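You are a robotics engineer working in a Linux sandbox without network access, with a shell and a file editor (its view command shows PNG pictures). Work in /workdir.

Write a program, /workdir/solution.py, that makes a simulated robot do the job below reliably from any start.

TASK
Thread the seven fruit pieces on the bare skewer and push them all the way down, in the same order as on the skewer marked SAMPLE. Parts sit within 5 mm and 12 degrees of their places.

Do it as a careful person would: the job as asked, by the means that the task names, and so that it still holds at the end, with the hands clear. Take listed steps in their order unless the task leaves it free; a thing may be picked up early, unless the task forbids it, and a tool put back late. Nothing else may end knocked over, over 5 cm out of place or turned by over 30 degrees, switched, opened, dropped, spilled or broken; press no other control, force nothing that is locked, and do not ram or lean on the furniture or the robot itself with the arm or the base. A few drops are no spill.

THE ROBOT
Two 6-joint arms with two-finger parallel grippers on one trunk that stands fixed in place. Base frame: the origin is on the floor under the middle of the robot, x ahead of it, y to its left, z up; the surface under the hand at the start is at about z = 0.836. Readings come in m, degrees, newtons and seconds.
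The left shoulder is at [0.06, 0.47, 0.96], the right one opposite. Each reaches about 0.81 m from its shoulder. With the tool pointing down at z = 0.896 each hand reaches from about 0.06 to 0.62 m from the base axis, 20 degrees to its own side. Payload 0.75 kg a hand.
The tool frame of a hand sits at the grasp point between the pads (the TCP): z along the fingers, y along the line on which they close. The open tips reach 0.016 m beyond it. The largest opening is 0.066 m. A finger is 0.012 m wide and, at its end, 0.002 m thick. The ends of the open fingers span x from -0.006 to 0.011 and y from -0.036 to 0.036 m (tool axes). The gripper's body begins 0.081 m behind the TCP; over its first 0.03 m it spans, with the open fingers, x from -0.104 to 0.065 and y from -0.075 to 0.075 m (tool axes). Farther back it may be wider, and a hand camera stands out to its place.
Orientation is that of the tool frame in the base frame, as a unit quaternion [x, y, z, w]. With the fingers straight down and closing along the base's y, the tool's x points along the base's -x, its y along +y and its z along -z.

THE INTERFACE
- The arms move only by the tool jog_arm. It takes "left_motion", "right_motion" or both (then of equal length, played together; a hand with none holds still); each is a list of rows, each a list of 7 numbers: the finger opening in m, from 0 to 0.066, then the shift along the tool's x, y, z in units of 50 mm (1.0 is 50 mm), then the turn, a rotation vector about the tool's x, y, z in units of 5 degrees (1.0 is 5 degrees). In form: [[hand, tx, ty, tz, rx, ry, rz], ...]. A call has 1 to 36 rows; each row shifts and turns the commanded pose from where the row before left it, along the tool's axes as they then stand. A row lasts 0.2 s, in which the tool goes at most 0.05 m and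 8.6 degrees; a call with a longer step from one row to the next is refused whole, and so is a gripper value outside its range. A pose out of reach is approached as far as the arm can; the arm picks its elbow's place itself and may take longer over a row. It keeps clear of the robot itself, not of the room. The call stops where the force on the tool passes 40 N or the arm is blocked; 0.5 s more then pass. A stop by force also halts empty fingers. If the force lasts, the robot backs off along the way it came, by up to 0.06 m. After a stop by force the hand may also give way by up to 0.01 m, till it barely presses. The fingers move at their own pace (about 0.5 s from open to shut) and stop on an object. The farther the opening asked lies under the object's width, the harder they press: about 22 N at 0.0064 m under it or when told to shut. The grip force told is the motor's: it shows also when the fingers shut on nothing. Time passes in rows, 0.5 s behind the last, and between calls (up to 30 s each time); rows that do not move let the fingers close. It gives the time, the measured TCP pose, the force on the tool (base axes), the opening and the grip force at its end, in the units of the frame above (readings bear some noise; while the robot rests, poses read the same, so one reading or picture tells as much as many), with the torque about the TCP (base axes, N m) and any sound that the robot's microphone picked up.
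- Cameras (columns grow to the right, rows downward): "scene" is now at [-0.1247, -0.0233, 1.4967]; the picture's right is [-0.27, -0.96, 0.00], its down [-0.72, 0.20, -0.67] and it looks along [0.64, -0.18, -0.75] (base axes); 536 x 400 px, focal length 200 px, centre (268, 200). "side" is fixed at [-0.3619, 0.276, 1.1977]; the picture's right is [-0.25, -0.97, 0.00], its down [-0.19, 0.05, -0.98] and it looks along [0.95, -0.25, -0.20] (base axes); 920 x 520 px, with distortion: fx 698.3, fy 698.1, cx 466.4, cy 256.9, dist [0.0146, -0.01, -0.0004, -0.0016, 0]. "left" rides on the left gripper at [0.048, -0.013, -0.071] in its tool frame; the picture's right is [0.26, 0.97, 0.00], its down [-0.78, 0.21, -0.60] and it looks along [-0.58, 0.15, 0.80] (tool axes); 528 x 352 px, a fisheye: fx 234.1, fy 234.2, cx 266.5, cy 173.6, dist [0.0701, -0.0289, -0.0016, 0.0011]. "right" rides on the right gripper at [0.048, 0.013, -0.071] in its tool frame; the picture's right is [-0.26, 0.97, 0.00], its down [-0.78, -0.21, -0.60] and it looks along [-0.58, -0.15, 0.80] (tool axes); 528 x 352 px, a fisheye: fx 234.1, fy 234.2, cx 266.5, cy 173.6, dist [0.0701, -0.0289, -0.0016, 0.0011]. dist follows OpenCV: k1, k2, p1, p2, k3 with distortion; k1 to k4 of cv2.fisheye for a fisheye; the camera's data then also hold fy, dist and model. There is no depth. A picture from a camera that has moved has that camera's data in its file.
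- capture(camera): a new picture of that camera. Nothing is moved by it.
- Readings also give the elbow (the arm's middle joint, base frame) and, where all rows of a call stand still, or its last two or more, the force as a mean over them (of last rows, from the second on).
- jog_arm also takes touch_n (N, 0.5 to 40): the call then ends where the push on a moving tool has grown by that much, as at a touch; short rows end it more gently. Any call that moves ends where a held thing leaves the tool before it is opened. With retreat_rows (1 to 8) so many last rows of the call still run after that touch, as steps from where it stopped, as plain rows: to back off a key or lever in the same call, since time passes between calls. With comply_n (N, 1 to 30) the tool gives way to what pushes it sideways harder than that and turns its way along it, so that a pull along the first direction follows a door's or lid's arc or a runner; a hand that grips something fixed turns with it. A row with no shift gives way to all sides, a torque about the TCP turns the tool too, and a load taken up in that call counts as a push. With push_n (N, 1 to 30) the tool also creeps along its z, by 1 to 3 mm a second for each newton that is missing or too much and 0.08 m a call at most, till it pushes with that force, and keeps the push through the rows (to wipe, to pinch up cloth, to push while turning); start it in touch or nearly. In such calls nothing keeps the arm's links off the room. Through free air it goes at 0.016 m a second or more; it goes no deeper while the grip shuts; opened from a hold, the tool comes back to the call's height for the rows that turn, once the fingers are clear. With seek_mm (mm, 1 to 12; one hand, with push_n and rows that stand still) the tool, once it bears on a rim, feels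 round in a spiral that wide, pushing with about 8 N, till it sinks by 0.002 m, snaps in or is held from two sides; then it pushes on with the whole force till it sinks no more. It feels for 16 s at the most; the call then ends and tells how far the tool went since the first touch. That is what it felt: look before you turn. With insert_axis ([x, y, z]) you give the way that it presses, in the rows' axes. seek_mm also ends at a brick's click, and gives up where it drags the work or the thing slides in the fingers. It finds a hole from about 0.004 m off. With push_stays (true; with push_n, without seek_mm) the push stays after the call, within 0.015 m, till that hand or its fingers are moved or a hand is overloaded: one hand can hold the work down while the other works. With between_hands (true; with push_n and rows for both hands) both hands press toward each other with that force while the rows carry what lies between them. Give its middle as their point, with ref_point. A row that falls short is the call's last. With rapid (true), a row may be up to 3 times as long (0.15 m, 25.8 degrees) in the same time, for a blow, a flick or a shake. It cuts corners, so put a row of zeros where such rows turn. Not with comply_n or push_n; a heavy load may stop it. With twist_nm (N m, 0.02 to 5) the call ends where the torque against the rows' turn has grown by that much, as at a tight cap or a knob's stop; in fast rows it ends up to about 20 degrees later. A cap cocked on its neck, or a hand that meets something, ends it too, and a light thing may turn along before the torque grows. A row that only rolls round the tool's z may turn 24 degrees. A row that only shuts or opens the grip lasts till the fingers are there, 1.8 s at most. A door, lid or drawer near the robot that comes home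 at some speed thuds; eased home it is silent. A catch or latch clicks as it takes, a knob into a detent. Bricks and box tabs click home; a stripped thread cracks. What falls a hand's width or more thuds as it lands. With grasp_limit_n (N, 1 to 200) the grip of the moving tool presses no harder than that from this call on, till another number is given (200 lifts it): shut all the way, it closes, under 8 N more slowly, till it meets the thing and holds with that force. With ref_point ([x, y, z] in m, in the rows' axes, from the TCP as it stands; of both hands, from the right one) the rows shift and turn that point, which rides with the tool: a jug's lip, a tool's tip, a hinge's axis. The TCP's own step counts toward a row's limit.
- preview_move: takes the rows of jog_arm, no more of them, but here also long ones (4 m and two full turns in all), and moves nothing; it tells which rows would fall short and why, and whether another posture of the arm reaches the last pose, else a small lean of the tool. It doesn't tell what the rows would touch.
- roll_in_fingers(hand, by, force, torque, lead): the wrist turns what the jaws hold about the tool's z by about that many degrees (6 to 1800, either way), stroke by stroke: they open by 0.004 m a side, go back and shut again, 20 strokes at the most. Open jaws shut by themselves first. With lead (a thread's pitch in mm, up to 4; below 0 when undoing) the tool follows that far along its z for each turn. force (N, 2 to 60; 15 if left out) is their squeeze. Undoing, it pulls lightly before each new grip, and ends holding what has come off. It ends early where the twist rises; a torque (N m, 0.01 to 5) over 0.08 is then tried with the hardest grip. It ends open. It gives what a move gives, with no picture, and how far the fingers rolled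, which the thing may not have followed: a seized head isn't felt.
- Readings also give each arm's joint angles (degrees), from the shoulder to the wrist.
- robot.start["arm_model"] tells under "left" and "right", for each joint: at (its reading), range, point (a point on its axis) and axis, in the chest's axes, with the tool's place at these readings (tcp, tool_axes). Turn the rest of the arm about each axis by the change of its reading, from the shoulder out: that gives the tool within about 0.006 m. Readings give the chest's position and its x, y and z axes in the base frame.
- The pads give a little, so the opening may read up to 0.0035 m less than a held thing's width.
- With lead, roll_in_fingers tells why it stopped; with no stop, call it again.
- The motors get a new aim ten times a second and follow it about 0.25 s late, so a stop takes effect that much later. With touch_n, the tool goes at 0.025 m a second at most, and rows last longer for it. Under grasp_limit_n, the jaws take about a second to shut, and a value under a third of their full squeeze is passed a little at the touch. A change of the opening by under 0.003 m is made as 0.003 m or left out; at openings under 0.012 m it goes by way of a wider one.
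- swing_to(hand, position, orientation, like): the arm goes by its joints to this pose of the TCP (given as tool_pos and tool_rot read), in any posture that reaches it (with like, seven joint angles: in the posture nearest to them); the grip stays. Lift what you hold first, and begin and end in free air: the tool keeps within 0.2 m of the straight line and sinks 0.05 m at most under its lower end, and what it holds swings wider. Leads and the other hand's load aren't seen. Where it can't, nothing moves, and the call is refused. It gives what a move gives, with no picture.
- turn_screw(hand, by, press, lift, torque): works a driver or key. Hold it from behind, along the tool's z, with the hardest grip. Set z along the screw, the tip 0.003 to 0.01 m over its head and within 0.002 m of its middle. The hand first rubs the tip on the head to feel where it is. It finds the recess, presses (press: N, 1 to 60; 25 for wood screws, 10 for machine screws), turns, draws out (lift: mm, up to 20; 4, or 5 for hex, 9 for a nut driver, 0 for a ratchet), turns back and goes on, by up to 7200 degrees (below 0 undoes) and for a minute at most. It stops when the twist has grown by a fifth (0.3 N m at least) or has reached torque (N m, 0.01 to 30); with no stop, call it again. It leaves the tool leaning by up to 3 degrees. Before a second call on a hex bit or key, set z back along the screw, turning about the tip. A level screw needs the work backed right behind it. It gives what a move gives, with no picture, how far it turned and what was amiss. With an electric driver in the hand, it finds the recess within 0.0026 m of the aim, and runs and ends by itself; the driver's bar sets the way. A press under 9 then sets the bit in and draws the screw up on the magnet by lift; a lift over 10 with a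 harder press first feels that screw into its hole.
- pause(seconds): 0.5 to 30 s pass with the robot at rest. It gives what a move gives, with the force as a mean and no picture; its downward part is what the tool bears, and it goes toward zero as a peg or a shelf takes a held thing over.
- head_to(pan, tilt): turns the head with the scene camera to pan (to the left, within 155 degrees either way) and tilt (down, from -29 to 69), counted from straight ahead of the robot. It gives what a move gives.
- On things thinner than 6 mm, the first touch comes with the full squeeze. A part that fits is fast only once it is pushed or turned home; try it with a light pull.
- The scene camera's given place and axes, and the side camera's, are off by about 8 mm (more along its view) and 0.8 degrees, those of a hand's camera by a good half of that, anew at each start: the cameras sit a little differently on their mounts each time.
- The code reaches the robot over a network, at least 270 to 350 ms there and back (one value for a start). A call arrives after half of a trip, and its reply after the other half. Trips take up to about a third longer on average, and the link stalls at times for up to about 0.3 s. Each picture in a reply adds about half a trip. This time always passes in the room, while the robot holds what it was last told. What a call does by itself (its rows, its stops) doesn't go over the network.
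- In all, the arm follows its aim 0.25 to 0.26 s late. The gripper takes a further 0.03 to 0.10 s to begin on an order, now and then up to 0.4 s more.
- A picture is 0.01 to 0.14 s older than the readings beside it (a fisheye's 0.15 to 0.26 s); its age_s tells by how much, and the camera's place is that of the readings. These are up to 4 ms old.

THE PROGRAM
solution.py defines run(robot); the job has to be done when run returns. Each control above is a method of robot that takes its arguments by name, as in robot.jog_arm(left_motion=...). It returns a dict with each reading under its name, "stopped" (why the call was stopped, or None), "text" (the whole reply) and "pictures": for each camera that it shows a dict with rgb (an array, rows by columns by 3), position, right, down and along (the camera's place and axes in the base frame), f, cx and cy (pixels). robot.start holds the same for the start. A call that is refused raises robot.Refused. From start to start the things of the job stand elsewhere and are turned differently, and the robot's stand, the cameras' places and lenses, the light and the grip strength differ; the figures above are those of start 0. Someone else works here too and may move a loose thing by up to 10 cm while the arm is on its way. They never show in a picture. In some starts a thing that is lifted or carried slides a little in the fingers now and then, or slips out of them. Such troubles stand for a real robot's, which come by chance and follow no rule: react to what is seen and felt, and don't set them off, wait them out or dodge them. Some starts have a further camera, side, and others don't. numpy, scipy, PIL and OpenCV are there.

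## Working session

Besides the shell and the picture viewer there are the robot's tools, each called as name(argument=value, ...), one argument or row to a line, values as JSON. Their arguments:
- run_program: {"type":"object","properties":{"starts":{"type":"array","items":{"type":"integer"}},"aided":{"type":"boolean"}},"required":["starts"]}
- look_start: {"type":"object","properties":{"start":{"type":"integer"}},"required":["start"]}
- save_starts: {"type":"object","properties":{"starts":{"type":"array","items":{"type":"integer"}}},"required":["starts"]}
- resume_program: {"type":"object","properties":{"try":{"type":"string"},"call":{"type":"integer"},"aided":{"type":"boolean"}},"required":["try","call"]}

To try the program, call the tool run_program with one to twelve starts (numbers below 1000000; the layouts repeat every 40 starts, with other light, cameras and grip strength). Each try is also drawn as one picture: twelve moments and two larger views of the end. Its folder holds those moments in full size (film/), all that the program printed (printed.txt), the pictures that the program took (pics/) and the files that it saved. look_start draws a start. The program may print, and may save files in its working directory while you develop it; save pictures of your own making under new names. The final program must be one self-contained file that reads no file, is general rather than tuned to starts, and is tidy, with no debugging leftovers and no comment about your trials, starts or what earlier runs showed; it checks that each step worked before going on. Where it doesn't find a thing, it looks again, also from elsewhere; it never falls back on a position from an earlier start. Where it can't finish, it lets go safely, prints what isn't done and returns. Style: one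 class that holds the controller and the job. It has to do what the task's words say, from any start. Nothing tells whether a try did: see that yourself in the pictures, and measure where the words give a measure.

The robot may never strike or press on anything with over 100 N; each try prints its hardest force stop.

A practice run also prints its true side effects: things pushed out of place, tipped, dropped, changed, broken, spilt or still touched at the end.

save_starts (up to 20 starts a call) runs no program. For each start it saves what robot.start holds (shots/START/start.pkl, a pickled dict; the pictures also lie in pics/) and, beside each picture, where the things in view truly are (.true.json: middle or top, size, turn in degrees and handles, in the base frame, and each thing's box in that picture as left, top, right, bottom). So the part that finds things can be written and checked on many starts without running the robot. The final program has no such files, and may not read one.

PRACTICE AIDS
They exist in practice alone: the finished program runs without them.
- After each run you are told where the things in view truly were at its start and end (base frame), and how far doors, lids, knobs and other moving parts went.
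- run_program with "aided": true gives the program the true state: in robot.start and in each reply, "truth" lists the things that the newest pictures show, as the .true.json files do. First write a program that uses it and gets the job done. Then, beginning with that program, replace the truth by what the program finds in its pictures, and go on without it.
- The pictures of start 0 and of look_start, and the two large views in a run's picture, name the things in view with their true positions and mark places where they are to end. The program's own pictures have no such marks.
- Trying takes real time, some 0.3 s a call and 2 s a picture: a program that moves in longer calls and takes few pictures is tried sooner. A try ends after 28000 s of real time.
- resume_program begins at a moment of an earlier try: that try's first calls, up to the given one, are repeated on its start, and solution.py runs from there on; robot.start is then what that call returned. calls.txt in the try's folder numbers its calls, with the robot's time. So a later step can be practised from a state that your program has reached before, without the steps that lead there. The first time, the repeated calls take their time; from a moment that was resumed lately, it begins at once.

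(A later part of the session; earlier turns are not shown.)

```bash
cd /workdir/dev; cat p2_vision.py p3_pieces.py
```

```text
    # ------------------------------------------------------------------ pictures

    def look(self, hand):
        """A new picture of a hand's camera, with the pose from which it was taken."""
        picture = self.robot.capture(camera=hand)["pictures"][hand]
        view = Record(hand=hand, reading=self.joints(hand) - self.arm[hand].offset,
                      opening=self.state[hand + "_grip_width"], rgb=np.asarray(picture["rgb"], np.float32),
                      focal=np.array([picture["f"], picture["fy"]]), middle=np.array([picture["cx"], picture["cy"]]),
                      dist=picture["dist"])
        return self.develop(view)

    def move_camera(self, hand, *how):
        """Takes the empty hand to where it has a target in view; `how` is as for `vantage`."""
        vantage = self.vantage(hand, *how)
        if np.isinf(vantage.cost):
            raise self.Setback(f"no clear view for the {hand} camera")
        self.travel(hand, vantage.tcp, vantage.axes, WIDE_OPEN)

    def glance(self, hand, *how):
        self.move_camera(hand, *how)
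        return self.look(hand)

    def view_table(self, place, distance, afresh):
        """A picture of a place on the table: by the right hand if it can, or afresh from any side."""
        angles = self.random.uniform([-1.1, -0.1], [1.1, 0.5]) if afresh else (self.random.normal(0, 0.25), 0.4)
        how = place, *angles, distance
        bias = {"left": 0 if afresh else 2, "right": 0}
        hand = min(HANDS, key=lambda name: self.vantage(name, *how, alone=True).cost + bias[name])
        self.park(OTHER[hand])
        return self.glance(hand, *how)

    def develop(self, view):
        """Places the camera, and turns the picture into lightness and two colour channels."""
        arm = self.arm[view.hand]
        view.tcp, view.tool = self.links(view.hand, view.reading + arm.offset)[2:]
        view.origin, view.axes = view.tcp + view.tool @ arm.eye, view.tool @ arm.eye_axes
        red, green, blue = np.log(cv2.GaussianBlur(view.rgb, (0, 0), 0.7) + 8).transpose(2, 0, 1)
        view.shades = np.dstack([(red + green + blue) / 3, red - green, (red + green) / 2 - blue])
        view.shades -= arm.tint.astype(np.float32)
        rows, columns = np.indices(red.shape)
        free = (np.hypot(columns - view.middle[0], rows - view.middle[1]) < 256).astype(np.uint8)
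        for side in (1, -1):
            corners = (np.vstack([FINGER_EDGE, FINGER_BACK]) + [0, view.opening / 2, 0]) * [1, side, 1]
            rim = np.linspace(corners, np.roll(corners, -1, 0), 6, axis=1).reshape(-1, 3)
            cv2.fillPoly(free, [self.project(view, view.tcp + rim @ view.tool.T).round().astype(np.int32)], 0)
        view.free = cv2.erode(free, np.ones((5, 5), np.uint8)).astype(np.float32)
        return view

    @staticmethod
    def lens(view, points):
        """Pixels of points that are given in the camera's axes."""
        aside = np.hypot(points[..., 0], points[..., 1]) + 1e-9
        angle = np.arctan2(aside, points[..., 2])
        bent = angle * np.polyval([*view.dist[::-1], 1], np.minimum(angle ** 2, 2))
        return points[..., :2] * (bent / aside)[..., None] * view.focal + view.middle

    def project(self, view, points):
        return self.lens(view, (points - view.origin) @ view.axes)

    @staticmethod
    def pick(image, pixels):
        """The image's values at any array of pixels; zero outside it."""
        flat = pixels.reshape(-1, 2).astype(np.float32)
        padded = np.vstack([flat, np.zeros((1024 - len(flat) % 1024, 2), np.float32)])
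        values = cv2.remap(image, padded.reshape(-1, 1024, 2), None, cv2.INTER_LINEAR)
        return values.reshape(len(padded), -1)[:len(flat)].reshape(pixels.shape[:-1] + image.shape[2:])

    def search(self, score, start, spread, rounds=12, count=120):
        """The numbers that score best, by drawing ever closer round the best ones so far."""
        best, centre, cover = np.array(start, float), np.array(start, float), np.diag(np.square(spread))
        for _ in range(rounds):
            trials = centre + self.random.standard_normal((count, len(centre))) @ np.linalg.cholesky(cover).T
            trials[0] = best
            scores = score(trials)
            elite = trials[np.argsort(-scores)[:count // 7]]
            cover = 0.3 * cover + 0.7 * (elite - centre).T @ (elite - centre) / len(elite)
            best, centre = elite[0], elite.mean(0)
        return best, scores.max()

    @staticmethod
    def finger_outline(counts):
        """Points along the three edges of a finger's end, with so many on each."""
        return [start + np.linspace(0.1, 0.9, count)[:, None] * (end - start)
                for start, end, count in zip(FINGER_EDGE, FINGER_EDGE[1:], counts)]

    def find_fingers(self, view, other):
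        """How far off its reckoned place the hand that took `other` shows in a picture; masks its fingers."""
        dark = (view.rgb.max(2) < 75) & (np.hypot(view.shades[..., 1], view.shades[..., 2]) < 0.25)
        view.free *= 1 - cv2.dilate(dark.astype(np.uint8), np.ones((3, 3), np.uint8))
        dark = cv2.GaussianBlur(dark.astype(np.float32), (0, 0), 1)
        lower, end, upper = self.finger_outline((10, 8, 24))
        edges = lower, end, upper[:8]
        outward = np.vstack([self.unit(np.cross(edge[-1] - edge[0], [0, 1, 0])) + 0 * edge for edge in edges])
        side = np.sign((view.origin - other.tcp) @ other.tool[:, 1])
        rims = np.vstack(edges) + [0, other.opening / 2, 0] + np.multiply.outer([0.0025, -0.0025], outward)
        rims = other.tcp + rims * [1, side, 1] @ other.tool.T
        plane = np.linalg.svd([other.tcp - view.origin])[2][1:]
        shifts = np.mgrid[-0.03:0.03:0.0005, -0.03:0.03:0.0005].reshape(2, -1).T @ plane
        inside, outside = self.pick(dark, self.project(view, rims[:, None] + shifts[:, None]))
        scores = (inside * (1 - outside)).mean(1) - 0.1 * np.square(shifts / 0.025).sum(1)
        if scores.max() < 0.5:
            raise self.Setback(f"the {view.hand} camera does not see the other hand's fingers")
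        return shifts[scores.argmax()]

    def calibrate(self, views):
        """Finds where a camera sits on its hand from the fingers, which are dark in all its views."""
        view = views[0]
        arm = self.arm[view.hand]
        brightest = np.max([v.rgb.mean(2) for v in views], 0)
        edge = np.vstack(self.finger_outline((10, 6, 14)))
        edge = (edge + [0, view.opening / 2, 0]) * np.array([[1, 1, 1], [1, -1, 1]])[:, None]
        pixels = self.lens(view, (edge - arm.eye) @ arm.eye_axes)
        along = self.unit(np.concatenate([np.gradient(part, axis=1) for part in np.split(pixels, [10, 16], 1)], 1))
        outward = along[..., ::-1] * np.array([[-1, 1], [1, -1]])[:, None]
        found = np.zeros(6)
        for blur, ceiling, shift, turn in ((5, 120, 0.005, 1e-4), (2, 150, 0.001, 0.004), (0.8, 255, 0.0004, 0.003)):
            image = cv2.GaussianBlur(np.minimum(brightest, ceiling), (0, 0), blur)

            def contrast(trials):
                axes = arm.eye_axes @ Rotation.from_rotvec(trials[:, 3:]).as_matrix()
                at = self.lens(view, (edge - arm.eye - trials[:, None, None, :3]) @ axes[:, None])
                step = self.pick(image, at + 1.2 * blur * outward) - self.pick(image, at - 1.2 * blur * outward)
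                return step.mean((1, 2)) - 0.1 * np.square(trials / ([0.005] * 3 + [0.006] * 3)).sum(1)

            found, quality = self.search(contrast, found, [shift] * 3 + [turn] * 3, 16, 200)
        if quality < 25:
            raise self.Setback(f"the {view.hand} camera does not make out its fingers")
        arm.eye, arm.eye_axes = arm.eye + found[:3], arm.eye_axes @ Rotation.from_rotvec(found[3:]).as_matrix()
        pale = np.vstack([v.shades[(v.rgb.max(2) < 247) & (v.shades[..., 0] > 5) & (v.free > 0), 1:] for v in views])
        counts, edges, _ = np.histogram2d(*pale.T, bins=np.linspace(-0.2, 0.2, 41))
        likely = np.exp(-0.5 * np.square((edges[1:] - 0.005) / 0.07))
        white = np.unravel_index((gaussian_filter(counts, 1.0) * np.outer(likely, likely)).argmax(), counts.shape)
        arm.tint = np.r_[0, edges[list(white)] + 0.005]
        return [self.develop(view) for view in views]

    # ------------------------------------------------------------------ finding fruit

    @staticmethod
    def likeness(shades, kind, darkest=4.2):
        """How much each pixel has the colour of a fruit, from 0 to 1; a banana is lighter than `darkest`."""
        colour = FRUITS[kind].colour
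        strength = np.linalg.norm(colour)
        along = shades[..., 1:] @ (colour / strength ** 2)
        across = shades[..., 1:] @ (colour[::-1] * [1, -1] / strength)
        like = np.exp(-0.5 * (across / (0.04 + 0.14 * strength * np.abs(along))) ** 2)
        like *= np.clip((along - 0.25) / 0.5, 0, 1) * np.clip(shades[..., 0] - 2.9, 0, 1)
        if kind == "banana":
            like *= np.clip(2.6 - along, 0, 1) * np.clip((shades[..., 0] - darkest) / (4.7 - darkest), 0, 1)
        return like.astype(np.float32)

    def identify(self, view, centre, spread=0.007):
        """The kind of fruit whose colour a place has, going by its most colourful pixels."""
        pixels = self.project(view, centre + spread * self.random.uniform(-1, 1, (150, 3)))
        shades = self.pick(view.shades, pixels)[self.pick(view.free, pixels) > 0.9]
        shades = shades[shades[:, 0] > 3.9]
        if len(shades) < 30:
            return None
        light, red, yellow = np.median(shades[np.argsort(np.hypot(*shades[:, 1:].T))[len(shades) // 2:]], 0)
        if red > 0.15 + 0.3 * yellow:
            return "watermelon"
        if red < -0.04 - 0.1 * yellow and yellow > 0.08:
            return "honeydew"
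        return "pineapple" if yellow > np.interp(light, [4.8, 5.45], [0.62, 0.33]) else "banana"

    def corners(self, kind, centres, axes):
        """The corners of pieces (upper ring, lower ring), then the two mouths of the hole."""
        ring = FRUITS[kind].outline
        local = np.c_[np.vstack([ring, ring, np.zeros((2, 2))]),
                      np.r_[[1] * len(ring), [-1] * len(ring), 1, -1] * HALF_HEIGHT]
        return centres[..., None, :] + local @ np.swapaxes(axes, -1, -2)

    def outline(self, view, kind, centre, axes):
        return cv2.convexHull(self.project(view, self.corners(kind, centre, axes)).round().astype(np.int32))

    def match(self, view, layers, kind, centres, axes, reach):
        """How well poses of a piece explain a picture: by its outline, its edges and its hole."""
        ring = FRUITS[kind].outline
        count, i = len(ring), np.arange(len(ring))
        following = (i + 1) % count
        pixels = self.project(view, self.corners(kind, centres, axes))
        eye = np.einsum("pi,pij->pj", view.origin - centres, axes)
        normals = (ring[following] - ring)[:, ::-1] * [1, -1]
        normals = self.unit(normals)
        facing = np.c_[eye[:, :2] @ normals.T - (normals * ring).sum(1), eye[:, 2:] * [1, -1] - HALF_HEIGHT]
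        facing *= 0.02 * view.focal[0] / np.square(eye).sum(1, keepdims=True)
        on_left = facing[:, np.r_[[count] * count, [count + 1] * count, (i - 1) % count]]
        on_right = facing[:, np.r_[i, i, i]]
        rim = (on_left > 0).astype(int) - (on_right > 0)
        inner = np.clip(np.minimum(on_left, on_right) / (2.5 * reach) - 0.3, 0, 1)
        inner *= np.arange(3 * count) < (2 * count if count > 4 else 3 * count)
        pose, edge = np.nonzero((rim != 0) | (inner > 0))
        rim = rim[pose, edge]
        start = pixels[pose, np.r_[i, count + following, count + i][edge]]
        run = pixels[pose, np.r_[following, count + i, i][edge]] - start
        length = np.linalg.norm(run, axis=1)
        outward = (reach * run[:, ::-1] * [-1, 1] * (np.where(rim, rim, 1) / (length + 1e-6))[:, None])[:, None]
        shares = np.linspace(0.12, 0.88, 6) if count < 8 else np.array([0.17, 0.5, 0.83])
        spots = start[:, None] + shares[:, None] * run[:, None]
        inside, outside = self.pick(layers, np.stack([spots - outward, spots + outward])).transpose(0, 3, 1, 2)
        contrast = np.sqrt(np.einsum("c...,c->...", np.square(inside[:3] - outside[:3]), [1, 4, 1.5]))
        contrast /= contrast + 0.25
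        worth = np.where(rim[:, None], contrast * (0.3 + 0.7 * inside[3]) + 0.5 * (inside[3] - outside[3]),
                         0.6 * (contrast - 0.15) * np.minimum(inside[3], outside[3]) * inner[pose, edge, None])
        free = np.minimum(inside[4], outside[4])
        worth = (free * worth + (1 - free) * 0.3 * np.abs(rim)[:, None]).mean(1)
        outline = np.bincount(pose, worth * length) / np.bincount(pose, np.abs(rim) * length)

        upper = eye[:, 2:] > 0
        mouth = np.where(upper, pixels[:, -2], pixels[:, -1])
        rims = np.where(upper[..., None], pixels[:, :count], pixels[:, count:-2])[:, ::max(1, count // 8)]
        around = mouth[:, None] + 0.5 * ((rims + np.roll(rims, 1, 1)) / 2 - mouth[:, None])
        around, mouth = self.pick(layers, around), self.pick(layers, mouth)
        depth = np.maximum(np.sort(around[..., 0], 1)[:, :2].mean(1) - mouth[:, 0], 0) * mouth[:, 4]
        return outline + 0.3 * depth / (depth + 0.5)

    def layers(self, view, like, blur):
        """A picture as `match` takes it: its shades, the likeness, and where no finger hides it."""
        layers = np.dstack([view.shades, like, view.free])
        return cv2.GaussianBlur(layers, (0, 0), blur) if blur > 0.3 else layers

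    def learn_colour(self, view, kind, centre, axes):
        """Likeness by the colours inside and around a piece's outline in this very picture."""
        inside = np.zeros(view.free.shape, np.uint8)
        cv2.fillConvexPoly(inside, self.outline(view, kind, centre, axes), 1)
        outside = cv2.dilate(inside, np.ones((29, 29), np.uint8)) - cv2.dilate(inside, np.ones((9, 9), np.uint8))
        cells = np.clip((view.shades - [2.5, -0.6, -0.3]) / [0.14, 0.045, 0.08], 0, [23, 47, 31]).astype(int)
        cells = np.ravel_multi_index(tuple(cells.transpose(2, 0, 1)), (24, 48, 32))
        shares = []
        for region in (cv2.erode(inside, np.ones((3, 3), np.uint8)), outside):
            counts = np.bincount(cells[region * view.free > 0], minlength=24 * 48 * 32)
            shares.append(gaussian_filter(counts.reshape(24, 48, 32) / (counts.sum() + 1), 1.0).ravel())
        return ((shares[0] + 2e-5) / (shares[0] + shares[1] + 3e-5)).astype(np.float32)[cells]

    def refine(self, view, layers, kind, centre, axes, reach, size, doubt, rounds):
        """Improves a pose. `doubt(centres, axes)` is what speaks against poses beforehand."""
        ahead = self.unit(centre - view.origin)
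        across = self.unit(np.cross(ahead, view.axes[:, 1]))
        basis = np.array([across, np.cross(ahead, across), ahead])

        def poses(trials):
            return centre + trials[..., :3] @ basis, Rotation.from_rotvec(trials[..., 3:]).as_matrix() @ axes

        def score(trials):
            tried = poses(trials)
            return self.match(view, layers, kind, *tried, reach) - doubt(*tried)

        found, quality = self.search(score, np.zeros(6), size * np.array([1, 1, 2.5, 70, 70, 70]), rounds)
        centre, axes = poses(found)
        return Record(kind=kind, centre=centre, axes=axes, quality=quality)

    def fit(self, view, kind, like, centres, axes, doubt, seeds):
        """The pose of a piece that explains a picture best, starting from many rough ones."""
        pixel = np.linalg.norm(centres.mean(0) - view.origin) / view.focal[0]
        reach = max(1.3, 0.0018 / pixel)
        coarse, fine = self.layers(view, like, 0.6 * reach), self.layers(view, like, 0)
        scores = self.match(view, coarse, kind, centres, axes, reach) - doubt(centres, axes)
        fits = []
        for _ in range(seeds):
            best = scores.argmax()
            fits.append(self.refine(view, coarse, kind, centres[best], axes[best], reach, 0.002, doubt, 7))
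            alike = np.abs(np.einsum("pij,ij->pj", axes, axes[best]))[:, [0, 2]].min(1) > 0.85
            scores[alike & (np.linalg.norm(centres - centres[best], axis=1) < 0.008)] = -9
        fits = sorted(fits, key=lambda found: -found.quality)[:1 + seeds // 2]
        fits = [self.refine(view, fine, kind, f.centre, f.axes, 1.3, 0.0009, doubt, 9) for f in fits]
        best = max(fits, key=lambda found: found.quality)
        like = 0.15 * like + 0.85 * self.learn_colour(view, kind, best.centre, best.axes)
        return self.refine(view, self.layers(view, like, 0), kind, best.centre, best.axes, 1.1, 0.0005, doubt, 14)

    def lying_axes(self, count):
        """Random ways for a piece to lie: mostly flat, but also tilted or on its side."""
        draw = self.random
        tilt = np.radians(draw.choice([0, 0, 0, 0, 12, 22, 35, 55, 75, 90], count) + draw.normal(0, 3, count))
        return (self.spin(2, draw.uniform(0, 2 * np.pi, count)) @ self.spin(0, tilt)
                @ self.spin(2, draw.uniform(0, 2 * np.pi, count)))

    @staticmethod
    def lying_doubt(height, leeway):
        """What speaks against a piece lying tilted, or off this height."""
        def doubt(centres, axes):
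            tilt = np.arccos(np.minimum(np.abs(axes[:, 2, 2]), 1))
            return 0.012 * np.square((centres[:, 2] - height) / leeway) + 0.05 * tilt ** 2 / (tilt ** 2 + 0.04)
        return doubt

    def fit_near(self, view, kind, centre, axes, shift, turn):
        """Fits a piece whose pose is known to within `shift` and `turn`, unless the picture clearly says no."""
        def doubt(centres, tried):
            angles = np.maximum(3 - np.einsum("pij,ij->p", tried, axes), 0)
            off = np.square((centres - centre) / shift).sum(1) + angles / turn ** 2
            return 0.012 * np.minimum(off, 12 + off / 12)

        changes = self.random.normal(0, 1, (3000, 6)) * self.random.choice([0.6, 2.2], (3000, 1))
        turns = Rotation.from_rotvec(turn * changes[:, 3:]).as_matrix()
        like = np.maximum(self.likeness(view.shades, kind, 3.2), 0.9 * self.learn_colour(view, kind, centre, axes))
        return self.fit(view, kind, like, centre + shift * changes[:, :3], turns @ axes, doubt, 5)

    def fit_lying(self, view, kind, centre, spread, leeway):
        """Fits a piece that lies about there, turned any way; `leeway` is for its height."""
        centres = centre + self.random.normal(0, 1, (8000, 3)) * [spread, spread, 0.003]
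        return self.fit(view, kind, self.likeness(view.shades, kind, 3.2), centres, self.lying_axes(8000),
                        self.lying_doubt(centre[2], leeway), 14)

    def hole_depth(self, view, mouths, axes, shade):
        """How much darker each place is than an even face round it that is within `shade` of white."""
        ring = 0.58 * np.c_[ROUND, 0 * ROUND[:, 0]][::2] @ axes.T
        ring = self.pick(view.shades[..., 0], self.project(view, mouths[:, None] + ring))
        darkest = self.pick(cv2.erode(view.shades[..., 0], np.ones((2, 2))), self.project(view, mouths))
        white = np.percentile(view.shades[view.free > 0, 0], 97)
        return (ring.min(1) > white - shade) * (ring.min(1) - darkest - 0.5 * np.ptp(ring, axis=1))

    def genuine(self, view, piece):
        """Whether a fit has its kind's colour; a banana, being so plain, also has to show its hole."""
        if self.identify(view, piece.centre) != piece.kind:
            return False
        hole = piece.axes[:, 2]
        mouth = piece.centre + HALF_HEIGHT * hole * np.sign(hole @ (view.origin - piece.centre))
        mouths = mouth + self.random.normal(0, 0.0012, (30, 3))
        return piece.kind != "banana" or self.hole_depth(view, mouths, piece.axes, 0.4).max() > 0.04

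    def spot_pieces(self, view, kind):
        """All that might be a piece of this kind on the table, in one picture."""
        far_y = self.board.centre[1] + FREE_WIDTH
        grid = np.mgrid[0.22:self.far_x + 0.03:0.0015, -0.55:far_y:0.0015, LYING_Z:1].reshape(3, -1).T
        grid = grid[np.linalg.norm(grid - view.origin, axis=1) < 1.9 * (view.origin[2] - LYING_Z) + 0.03]
        grid = grid[self.pick(cv2.erode(view.free, np.ones((9, 9))), self.project(view, grid)) > 0.9]
        like = self.likeness(view.shades, kind)
        if kind == "banana":
            grid = grid[self.hole_depth(view, grid + HALF_HEIGHT * UP, np.eye(3), 0.5) > 0.05]
            grid = np.repeat(grid, 6, 0) + self.random.normal(0, [0.0025, 0.0025, 0], (6 * len(grid), 3))
        else:
            grid = grid[self.pick(cv2.GaussianBlur(like, (0, 0), 3), self.project(view, grid)) > 0.25]
        for post in self.posts(skip=self.pieces):
            away = grid - view.origin
            along = np.clip(away[:, :2] @ (post[:2] - view.origin[:2]) / np.square(away[:, :2]).sum(1), 0, 1)
            away = view.origin + along[:, None] * away - post[:3]
            away[:, 2] = np.maximum(away[:, 2], 0)
            grid = grid[np.linalg.norm(away, axis=1) > post[3] * (post[3] > 0.01)]
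        if len(grid) == 0:
            return []
        centres = grid[self.random.integers(len(grid), size=min(5 * len(grid), 24000))]
        axes, doubt = self.lying_axes(len(centres)), self.lying_doubt(LYING_Z, 0.006)
        layers = self.layers(view, like, 0.8)
        scores = np.concatenate([self.match(view, layers, kind, centres[i:i + 4000], axes[i:i + 4000], 1.5)
                                 for i in range(0, len(centres), 4000)]) - doubt(centres, axes)
        found = []
        while len(found) < 5 and scores.max() > 0.1:
            seed = centres[scores.argmax()]
            apart = np.linalg.norm(centres - seed, axis=1)
            if self.identify(view, seed) == kind:
                near = np.argsort(np.where(apart < 0.01, -scores, 9))[:min(60, (apart < 0.01).sum())]
                found.append(self.fit(view, kind, like, centres[near], axes[near], doubt, 2))
            scores[apart < 0.024] = -9
        return [piece for piece in found if self.genuine(view, piece)]

    # ------------------------------------------------------------------ finding the skewers

    def spot_domes(self, view):
        """The pineapple halves in a picture: large, deep yellow and round."""
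        rind = np.clip((view.shades[..., 2] - 0.5) / 0.3, 0, 1) * (np.abs(view.shades[..., 1] - 0.1) < 0.35)
        layers = cv2.GaussianBlur(np.dstack([rind, view.free]).astype(np.float32), (0, 0), 1.5)
        turn = np.linspace(0, 2 * np.pi, 28, endpoint=False)[:, None]

        def score(places):
            feet = np.c_[places, np.zeros(len(places))][:, None]
            ahead = self.unit(feet + DOME_Z * UP - view.origin)
            across = self.unit(np.cross(ahead, UP))
            outward = np.cos(turn) * across + np.sin(turn) * np.cross(across, ahead) - 0.2 * ahead
            level = np.hypot(outward[..., :1], outward[..., 1:2])
            radius, height = DOME_PROFILE[(np.dstack([level, outward[..., 2:]]) @ DOME_PROFILE.T).argmax(-1)].T
            rim = feet + np.dstack([outward[..., :2] / level * radius.T[..., None], height.T])
            core, inside, outside = [self.pick(layers, self.project(view, rim + step * outward))
                                     for step in (-0.03, -0.004, 0.005)]
            seen = inside[..., 1] * outside[..., 1]
            edge = (seen * (inside[..., 0] - outside[..., 0])).sum(1) / np.maximum(seen.sum(1), 20)
            return edge * (core[..., 0] * core[..., 1]).sum(1) / (core[..., 1].sum(1) + 1)

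        places = np.mgrid[0.25:0.68:0.006, -0.6:0.3:0.006].reshape(2, -1).T
        scores, found = score(places), []
        while len(found) < 3 and scores.max() > 0.25:
            xy, quality = self.search(score, places[scores.argmax()], [0.003, 0.003], 5, 60)
            found.append(Record(kind="dome", centre=np.r_[xy, DOME_Z], quality=quality))
            scores[np.linalg.norm(places - xy, axis=1) < 0.1] = 0
        return found

    def find_shaft(self, view, low, reach):
        """The plane through the camera and the skewer's bare part above `low`: its normal, and how sure."""
        foot = self.skewer.centre * [1, 1, 0]
        across = self.unit(np.cross(UP, foot - view.origin))
        heights = np.linspace(low, TIP_Z - 0.012, 60)
        seen = self.pick(view.free, self.project(view, foot + np.outer(heights, UP))) > 0.9
        if seen.sum() < 8:
            return across, 0.0
        heights = np.linspace(heights[seen].min(), heights[seen].max(), 45)
        layers = np.dstack([view.shades, view.free])
        bar = np.array([-0.0031, -0.001, 0.001, 0.0031])

        def score(trials):
            sides = trials[:, :1] + trials[:, 1:] * (heights - heights.mean())
            spots = foot + (sides[..., None] + bar)[..., None] * across + np.outer(heights, UP)[:, None]
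            values = self.pick(layers, self.project(view, spots))
            steps = np.sqrt(np.square(values[:, :, [1, 2], :3] - values[:, :, [0, 3], :3]) @ [1, 6, 2])
            steps = np.sqrt((steps / (steps + 0.2)).prod(-1))
            wood = np.exp(-0.5 * np.square((values[:, :, 1:3, 1:3].mean(2) - WOOD) / [0.09, 0.22]).sum(-1))
            free = values[..., 3].min(-1)
            return (free * steps * (0.2 + 0.8 * wood)).sum(1) / np.maximum(free.sum(1), 30) - 8 * trials[:, 1] ** 2

        trials = np.mgrid[-reach:reach:0.0005, -0.04:0.041:0.01].reshape(2, -1).T
        (side, tilt), quality = self.search(score, trials[score(trials).argmax()], [0.0004, 0.008], 6, 60)
        normal = self.unit(np.cross(UP + tilt * across, foot + side * across + heights.mean() * UP - view.origin))
        return normal, quality

    @staticmethod
    def whiteness(view):
        """How white each pixel is, from 0 to 1; overexposure takes the camera's tint away."""
        plain = np.exp(-0.5 * np.square(view.shades[..., 1:] / [0.05, 0.09]).sum(2))
        plain *= np.clip((view.shades[..., 0] - 4.5) / 0.4, 0, 1)
        return np.maximum(plain, np.clip((view.rgb.min(2) - 225) / 22, 0, 1)).astype(np.float32)

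    def spot_board(self, views):
        """The white board's middle and turn, from all these pictures together."""
        side = np.linspace(-0.8, 0.8, 9)
        rim = np.vstack([np.c_[side * 0 + end, side][:, ::order] for end in (1, -1) for order in (1, -1)])
        rim = np.c_[rim * BOARD_SIZE / 2, np.zeros(len(rim))]
        layers = [cv2.GaussianBlur(np.dstack([self.whiteness(view), view.free]), (0, 0), 2) for view in views]

        def score(trials):
            centres = np.c_[trials[:, :2], np.full(len(trials), BOARD_Z)][:, None]
            ring, total, count = rim @ self.spin(2, -trials[:, 2]), 0, 20
            for view, image in zip(views, layers):
                core, inside, outside = [self.pick(image, self.project(view, centres + share * ring))
                                         for share in (0.5, 0.9, 1.1)]
                seen = inside[..., 1] * outside[..., 1]
                total += (seen * (inside[..., 0] - outside[..., 0] + 0.5 * core[..., 0])).sum(1)
                count += seen.sum(1)
            return total / count

        trials = np.mgrid[0.33:0.62:0.01, -0.15:0.3:0.01, 0:1].reshape(3, -1).T
        found, quality = self.search(score, trials[score(trials).argmax()], [0.006, 0.006, 0.1], 8, 70)
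        if quality < BOARD_QUALITY:
            raise self.Setback("the board was not found")
        return Record(centre=np.r_[found[:2], BOARD_Z], axes=self.spin(2, found[2]))
```

```bash
cd /workdir/dev; cat p4_survey.py
```

```text
    # ------------------------------------------------------------------ the survey

    def note_sightings(self, view, things):
        """Keeps the directions in which things were seen, in tool axes."""
        for thing in things:
            weight = thing.quality - LEAST_QUALITY[thing.kind]
            if weight > 0.02:
                self.sightings.append(Record(hand=view.hand, reading=view.reading, kind=thing.kind, centre=thing.centre,
                                             ray=self.unit(thing.centre - view.origin) @ view.tool, weight=weight))

    def sight_lines(self, offsets):
        """Where the sightings start and which way they run, given the errors of the joint readings."""
        eyes, rays = np.zeros((2, len(self.sightings), 3))
        for hand, offset in offsets.items():
            own = [i for i, seen in enumerate(self.sightings) if seen.hand == hand]
            tcp, tool = self.links(hand, np.reshape([self.sightings[i].reading for i in own], (-1, 6)) + offset)[2:]
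            eyes[own] = tcp + tool @ self.arm[hand].eye
            rays[own] = np.einsum("pij,pj->pi", tool, np.reshape([self.sightings[i].ray for i in own], (-1, 3)))
        return eyes, rays

    def triangulate(self, offsets, partners):
        """For each sighting: where it meets its partners, by how much it misses, and how high that is."""
        eyes, rays = self.sight_lines(offsets)
        heights = np.array([DOME_Z if seen.kind == "dome" else LYING_Z for seen in self.sightings])
        blur = SIGHTING_ERROR * (heights - eyes[:, 2]) / rays[:, 2]
        across = (np.eye(3) - rays[:, :, None] * rays[:, None]) / blur[:, None, None]
        normal = across @ across
        matrix = np.tensordot(partners, normal, 1) + np.outer(UP, UP) / HEIGHT_ERROR ** 2
        pull = np.tensordot(partners, normal @ eyes[..., None], 1)
        pull += np.outer(heights, UP)[..., None] / HEIGHT_ERROR ** 2
        centres = np.linalg.solve(matrix, pull)[..., 0]
        return centres, np.einsum("pij,pj->pi", across, centres - eyes), (centres[:, 2] - heights) / HEIGHT_ERROR

    def align_arms(self):
        """Finds the errors of the joint readings, so that all sightings of a thing agree."""
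        kinds = np.array([seen.kind for seen in self.sightings])
        trust = np.minimum([3 * seen.weight for seen in self.sightings], 1) * np.where(kinds == "dome", 0.3, 1)
        found = np.concatenate([self.arm[hand].offset for hand in HANDS])
        prior = np.tile(READING_ERRORS, 2) ** -2.0

        def split(values):
            return dict(zip(HANDS, values.reshape(2, 6)))

        def misses(values):
            _, aside, high = self.triangulate(split(values), partners)
            return (np.c_[aside, high / np.sqrt(partners.sum(1))] * np.sqrt(np.diag(partners))[:, None]).ravel()

        for tolerance in np.geomspace(0.03 if self.margin else 0.008, 0.006, 14):
            eyes, rays = self.sight_lines(split(found))
            partners = np.eye(len(kinds))
            for _ in range(2):
                centres = self.triangulate(split(found), partners)[0]
                apart = np.linalg.norm(np.cross(centres[:, None] - eyes, rays), axis=-1)
                partners = (kinds[:, None] == kinds) * trust / (1 + (apart / tolerance) ** 4)
            miss = misses(found)
            slope = np.array([misses(found + step) - miss for step in 1e-4 * np.eye(12)]) / 1e-4
            found = found - np.linalg.solve(slope @ slope.T + np.diag(prior), slope @ miss + prior * found)
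        for hand, offset in split(found).items():
            self.arm[hand].goal = self.arm[hand].goal + offset - self.arm[hand].offset
            self.arm[hand].offset = offset
        for seen, centre in zip(self.sightings, self.triangulate(split(found), partners)[0]):
            seen.centre = centre

    def gather(self, sightings, kind, radius):
        """The things of a kind that these sightings agree on, the surest first."""
        left, things = [seen for seen in sightings if seen.kind == kind], []
        while left:
            centres, weights = np.array([seen.centre for seen in left]), np.array([seen.weight for seen in left])
            apart = np.linalg.norm(centres[:, None] - centres, axis=-1)
            best = ((apart < radius) @ weights).argmax()
            share = (apart[best] < radius) * weights
            things.append(Record(kind=kind, centre=share @ centres / share.sum(), quality=share.sum(), tries=0))
            left = [seen for seen, gap in zip(left, apart[best]) if gap > 2 * radius]
        return things

    def read_stack(self, view, dome):
        """The kinds on a skewer from the bottom up, if this view shows them all clearly from the side."""
        toward = view.origin - np.r_[dome.centre[:2], DOME_TOP_Z + 0.07]
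        if not toward[2] < 0.75 * np.hypot(*toward[:2]) < 0.22:
            return None
        front = np.r_[dome.centre[:2], DOME_TOP_Z] + 0.013 * self.unit(toward * [1, 1, 0])
        heights = (np.arange(-3, 8 * COUNT + 3) + 0.5) * THICKNESS / 8
        kinds = [self.identify(view, front + height * UP, np.array([0.005, 0.005, 0.001])) for height in heights]
        shown = np.array([[kind == name for name in FRUITS] for kind in kinds])
        votes = max((shown[first:first + 8 * COUNT].reshape(COUNT, 8, -1).sum(1) for first in range(7)),
                    key=lambda counts: counts.max(1).sum())
        stack = [list(FRUITS)[kind] for kind in votes.argmax(1)]
        return stack if votes.max(1).min() >= 5 and len(set(stack)) > 2 else None

    def track_domes(self, view):
        """Follows the pineapple halves, in case one was moved; tells whether one was."""
        moved = False
        for seen in self.spot_domes(view):
            dome = min(self.skewer, self.sample, key=lambda known: np.linalg.norm(known.centre - seen.centre))
            if seen.quality > 0.5 and 0.012 < np.linalg.norm(dome.centre - seen.centre) < 0.115:
                dome.centre, moved = seen.centre, True
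        return moved

    def place_domes(self):
        """Places the two pineapple halves; which one bears the sample is settled by `read_order`."""
        domes = self.gather(self.sightings, "dome", 0.02 + self.margin)
        others = [dome for dome in domes if np.linalg.norm(dome.centre - domes[0].centre) > 0.11]
        if not others:
            raise self.Setback("the two skewers were not found")
        self.sample, self.skewer = sorted([domes[0], others[0]], key=lambda dome: dome.centre[1])
        self.sample.filled_to = self.skewer.filled_to = DOME_TOP_Z + COUNT * THICKNESS

    def tour(self, hand):
        """Pictures of the table round the board, and of the skewers from the side."""
        self.park(OTHER[hand])
        stops = [(self.board.centre + [x, y, 0], *how) for x, y, *how in TABLE_VIEWS[hand]]
        for dome in [self.skewer, self.sample][:1 if hand == "left" else 2]:
            stops.append((dome.centre + 0.08 * UP, 0.0, 0.8, 0.22, 0.1))
        return [self.glance(hand, target, heading + self.random.normal(0, 0.05), *how)
                for target, heading, *how in stops]

    def survey(self):
        """Finds the skewers, the board, the pieces and their order, and with them the arms' errors."""
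        self.park("left")
        views, self.sightings = [], []
        for place in HIGH_VIEWS + self.random.normal(0, 0.004, np.shape(HIGH_VIEWS)):
            self.travel("right", np.r_[place[:2], 1.135], self.tool_axes(*place[2:]), WIDE_OPEN)
            views.append(self.look("right"))
        self.calibrate(views)
        for view in views:
            self.note_sightings(view, self.spot_domes(view))
        self.place_domes()
        self.board = self.spot_board(views)
        self.far_x = self.board.centre[0] + FREE_DEPTH
        views += self.tour("right")
        views += self.calibrate(self.tour("left"))
        self.sightings = []
        for view in views:
            self.note_sightings(view, self.spot_domes(view))
            for kind in FRUITS:
                self.note_sightings(view, self.spot_pieces(view, kind))
        self.align_arms()
        self.margin = 0.0
        self.place_domes()
        self.board = self.spot_board([self.develop(view) for view in views])
        self.far_x = self.board.centre[0] + FREE_DEPTH
        self.read_order(views)
        self.list_pieces()

    def view_stack(self, dome):
        """Reads a skewer in a new picture from the side."""
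        self.park("left")
        view = self.glance("right", dome.centre + 0.09 * UP, self.random.normal(0, 0.35), 0.85, 0.19, 0.3)
        self.track_domes(view)
        return self.read_stack(view, dome)

    def read_order(self, views):
        """Takes the skewer that two views read alike for the sample, and the other for the bare one."""
        domes = [self.sample, self.skewer]
        for view in views:
            self.track_domes(view)
        readings = [[self.read_stack(view, dome) for view in views] for dome in domes]
        for turn in (0, 0, 0, 1, 1, 0, 0, 1, 0, 1):
            stack = self.view_stack(domes[turn])
            if stack and stack in readings[turn]:
                self.sample, self.skewer, self.order = domes[turn], domes[1 - turn], stack
                self.skewer.filled_to = DOME_TOP_Z
                return
            readings[turn].append(stack)
        raise self.Setback("the sample could not be read")

    def list_pieces(self):
        """Lists the pieces, the surest first. An overexposed pineapple wedge can pass for a banana."""
        def sureness(piece):
            remote = np.linalg.norm(piece.centre - self.board.centre) / 0.3
            return piece.quality * (0.35 if piece.kind == "banana" else 1) / (1 + remote ** 6)

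        self.pieces = []
        found = [piece for kind in FRUITS for piece in self.gather(self.sightings, kind, 0.012)]
        for piece in sorted(found, key=sureness, reverse=True):
            listed = sum(other.kind == piece.kind for other in self.pieces)
            if self.is_new(piece) and listed < self.order.count(piece.kind):
                self.pieces.append(piece)

    def is_new(self, piece):
        """Whether a find is no known thing, nor at a place that has twice proved to hold no such piece."""
        def near(things, radius):
            return sum(np.linalg.norm(piece.centre - thing.centre) < radius for thing in things)

        decoys = [decoy for decoy in self.decoys if decoy.kind == piece.kind]
        return near(self.pieces, 0.022) + near([self.skewer, self.sample], 0.066) == 0 and near(decoys, 0.022) < 2

    def note_pieces(self, view, kind):
        """Adds to the list the new pieces of a kind that a picture shows."""
        for piece in sorted(self.spot_pieces(view, kind), key=lambda found: -found.quality):
            if piece.quality > LEAST_QUALITY[kind] + 0.1 and self.is_new(piece):
                self.pieces.append(Record(kind=kind, centre=piece.centre, tries=0))

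    def forget(self, piece):
        self.pieces = [other for other in self.pieces if other is not piece]

    def plan_search(self, place):
        """Lists the places to look at for a lost piece, from where it was last."""
        grid = self.board.centre + np.mgrid[-0.13:0.12:0.12, -0.45:0.3:0.12, 0:1].reshape(3, -1).T
        grid += self.random.normal(0, [0.015, 0.015, 0], grid.shape)
        self.unsearched = [np.r_[place[:2], BOARD_Z], *grid[np.argsort(np.linalg.norm(grid - place, axis=1))]]

    def search_table(self, kind):
        """Looks at the next place on the table for a piece of this kind."""
        if not self.unsearched:
            self.decoys = []
            self.plan_search(self.board.centre)
        view = self.view_table(self.unsearched.pop(0), 0.22, afresh=self.random.random() < 0.6)
        self.track_domes(view)
        self.note_pieces(view, kind)
```

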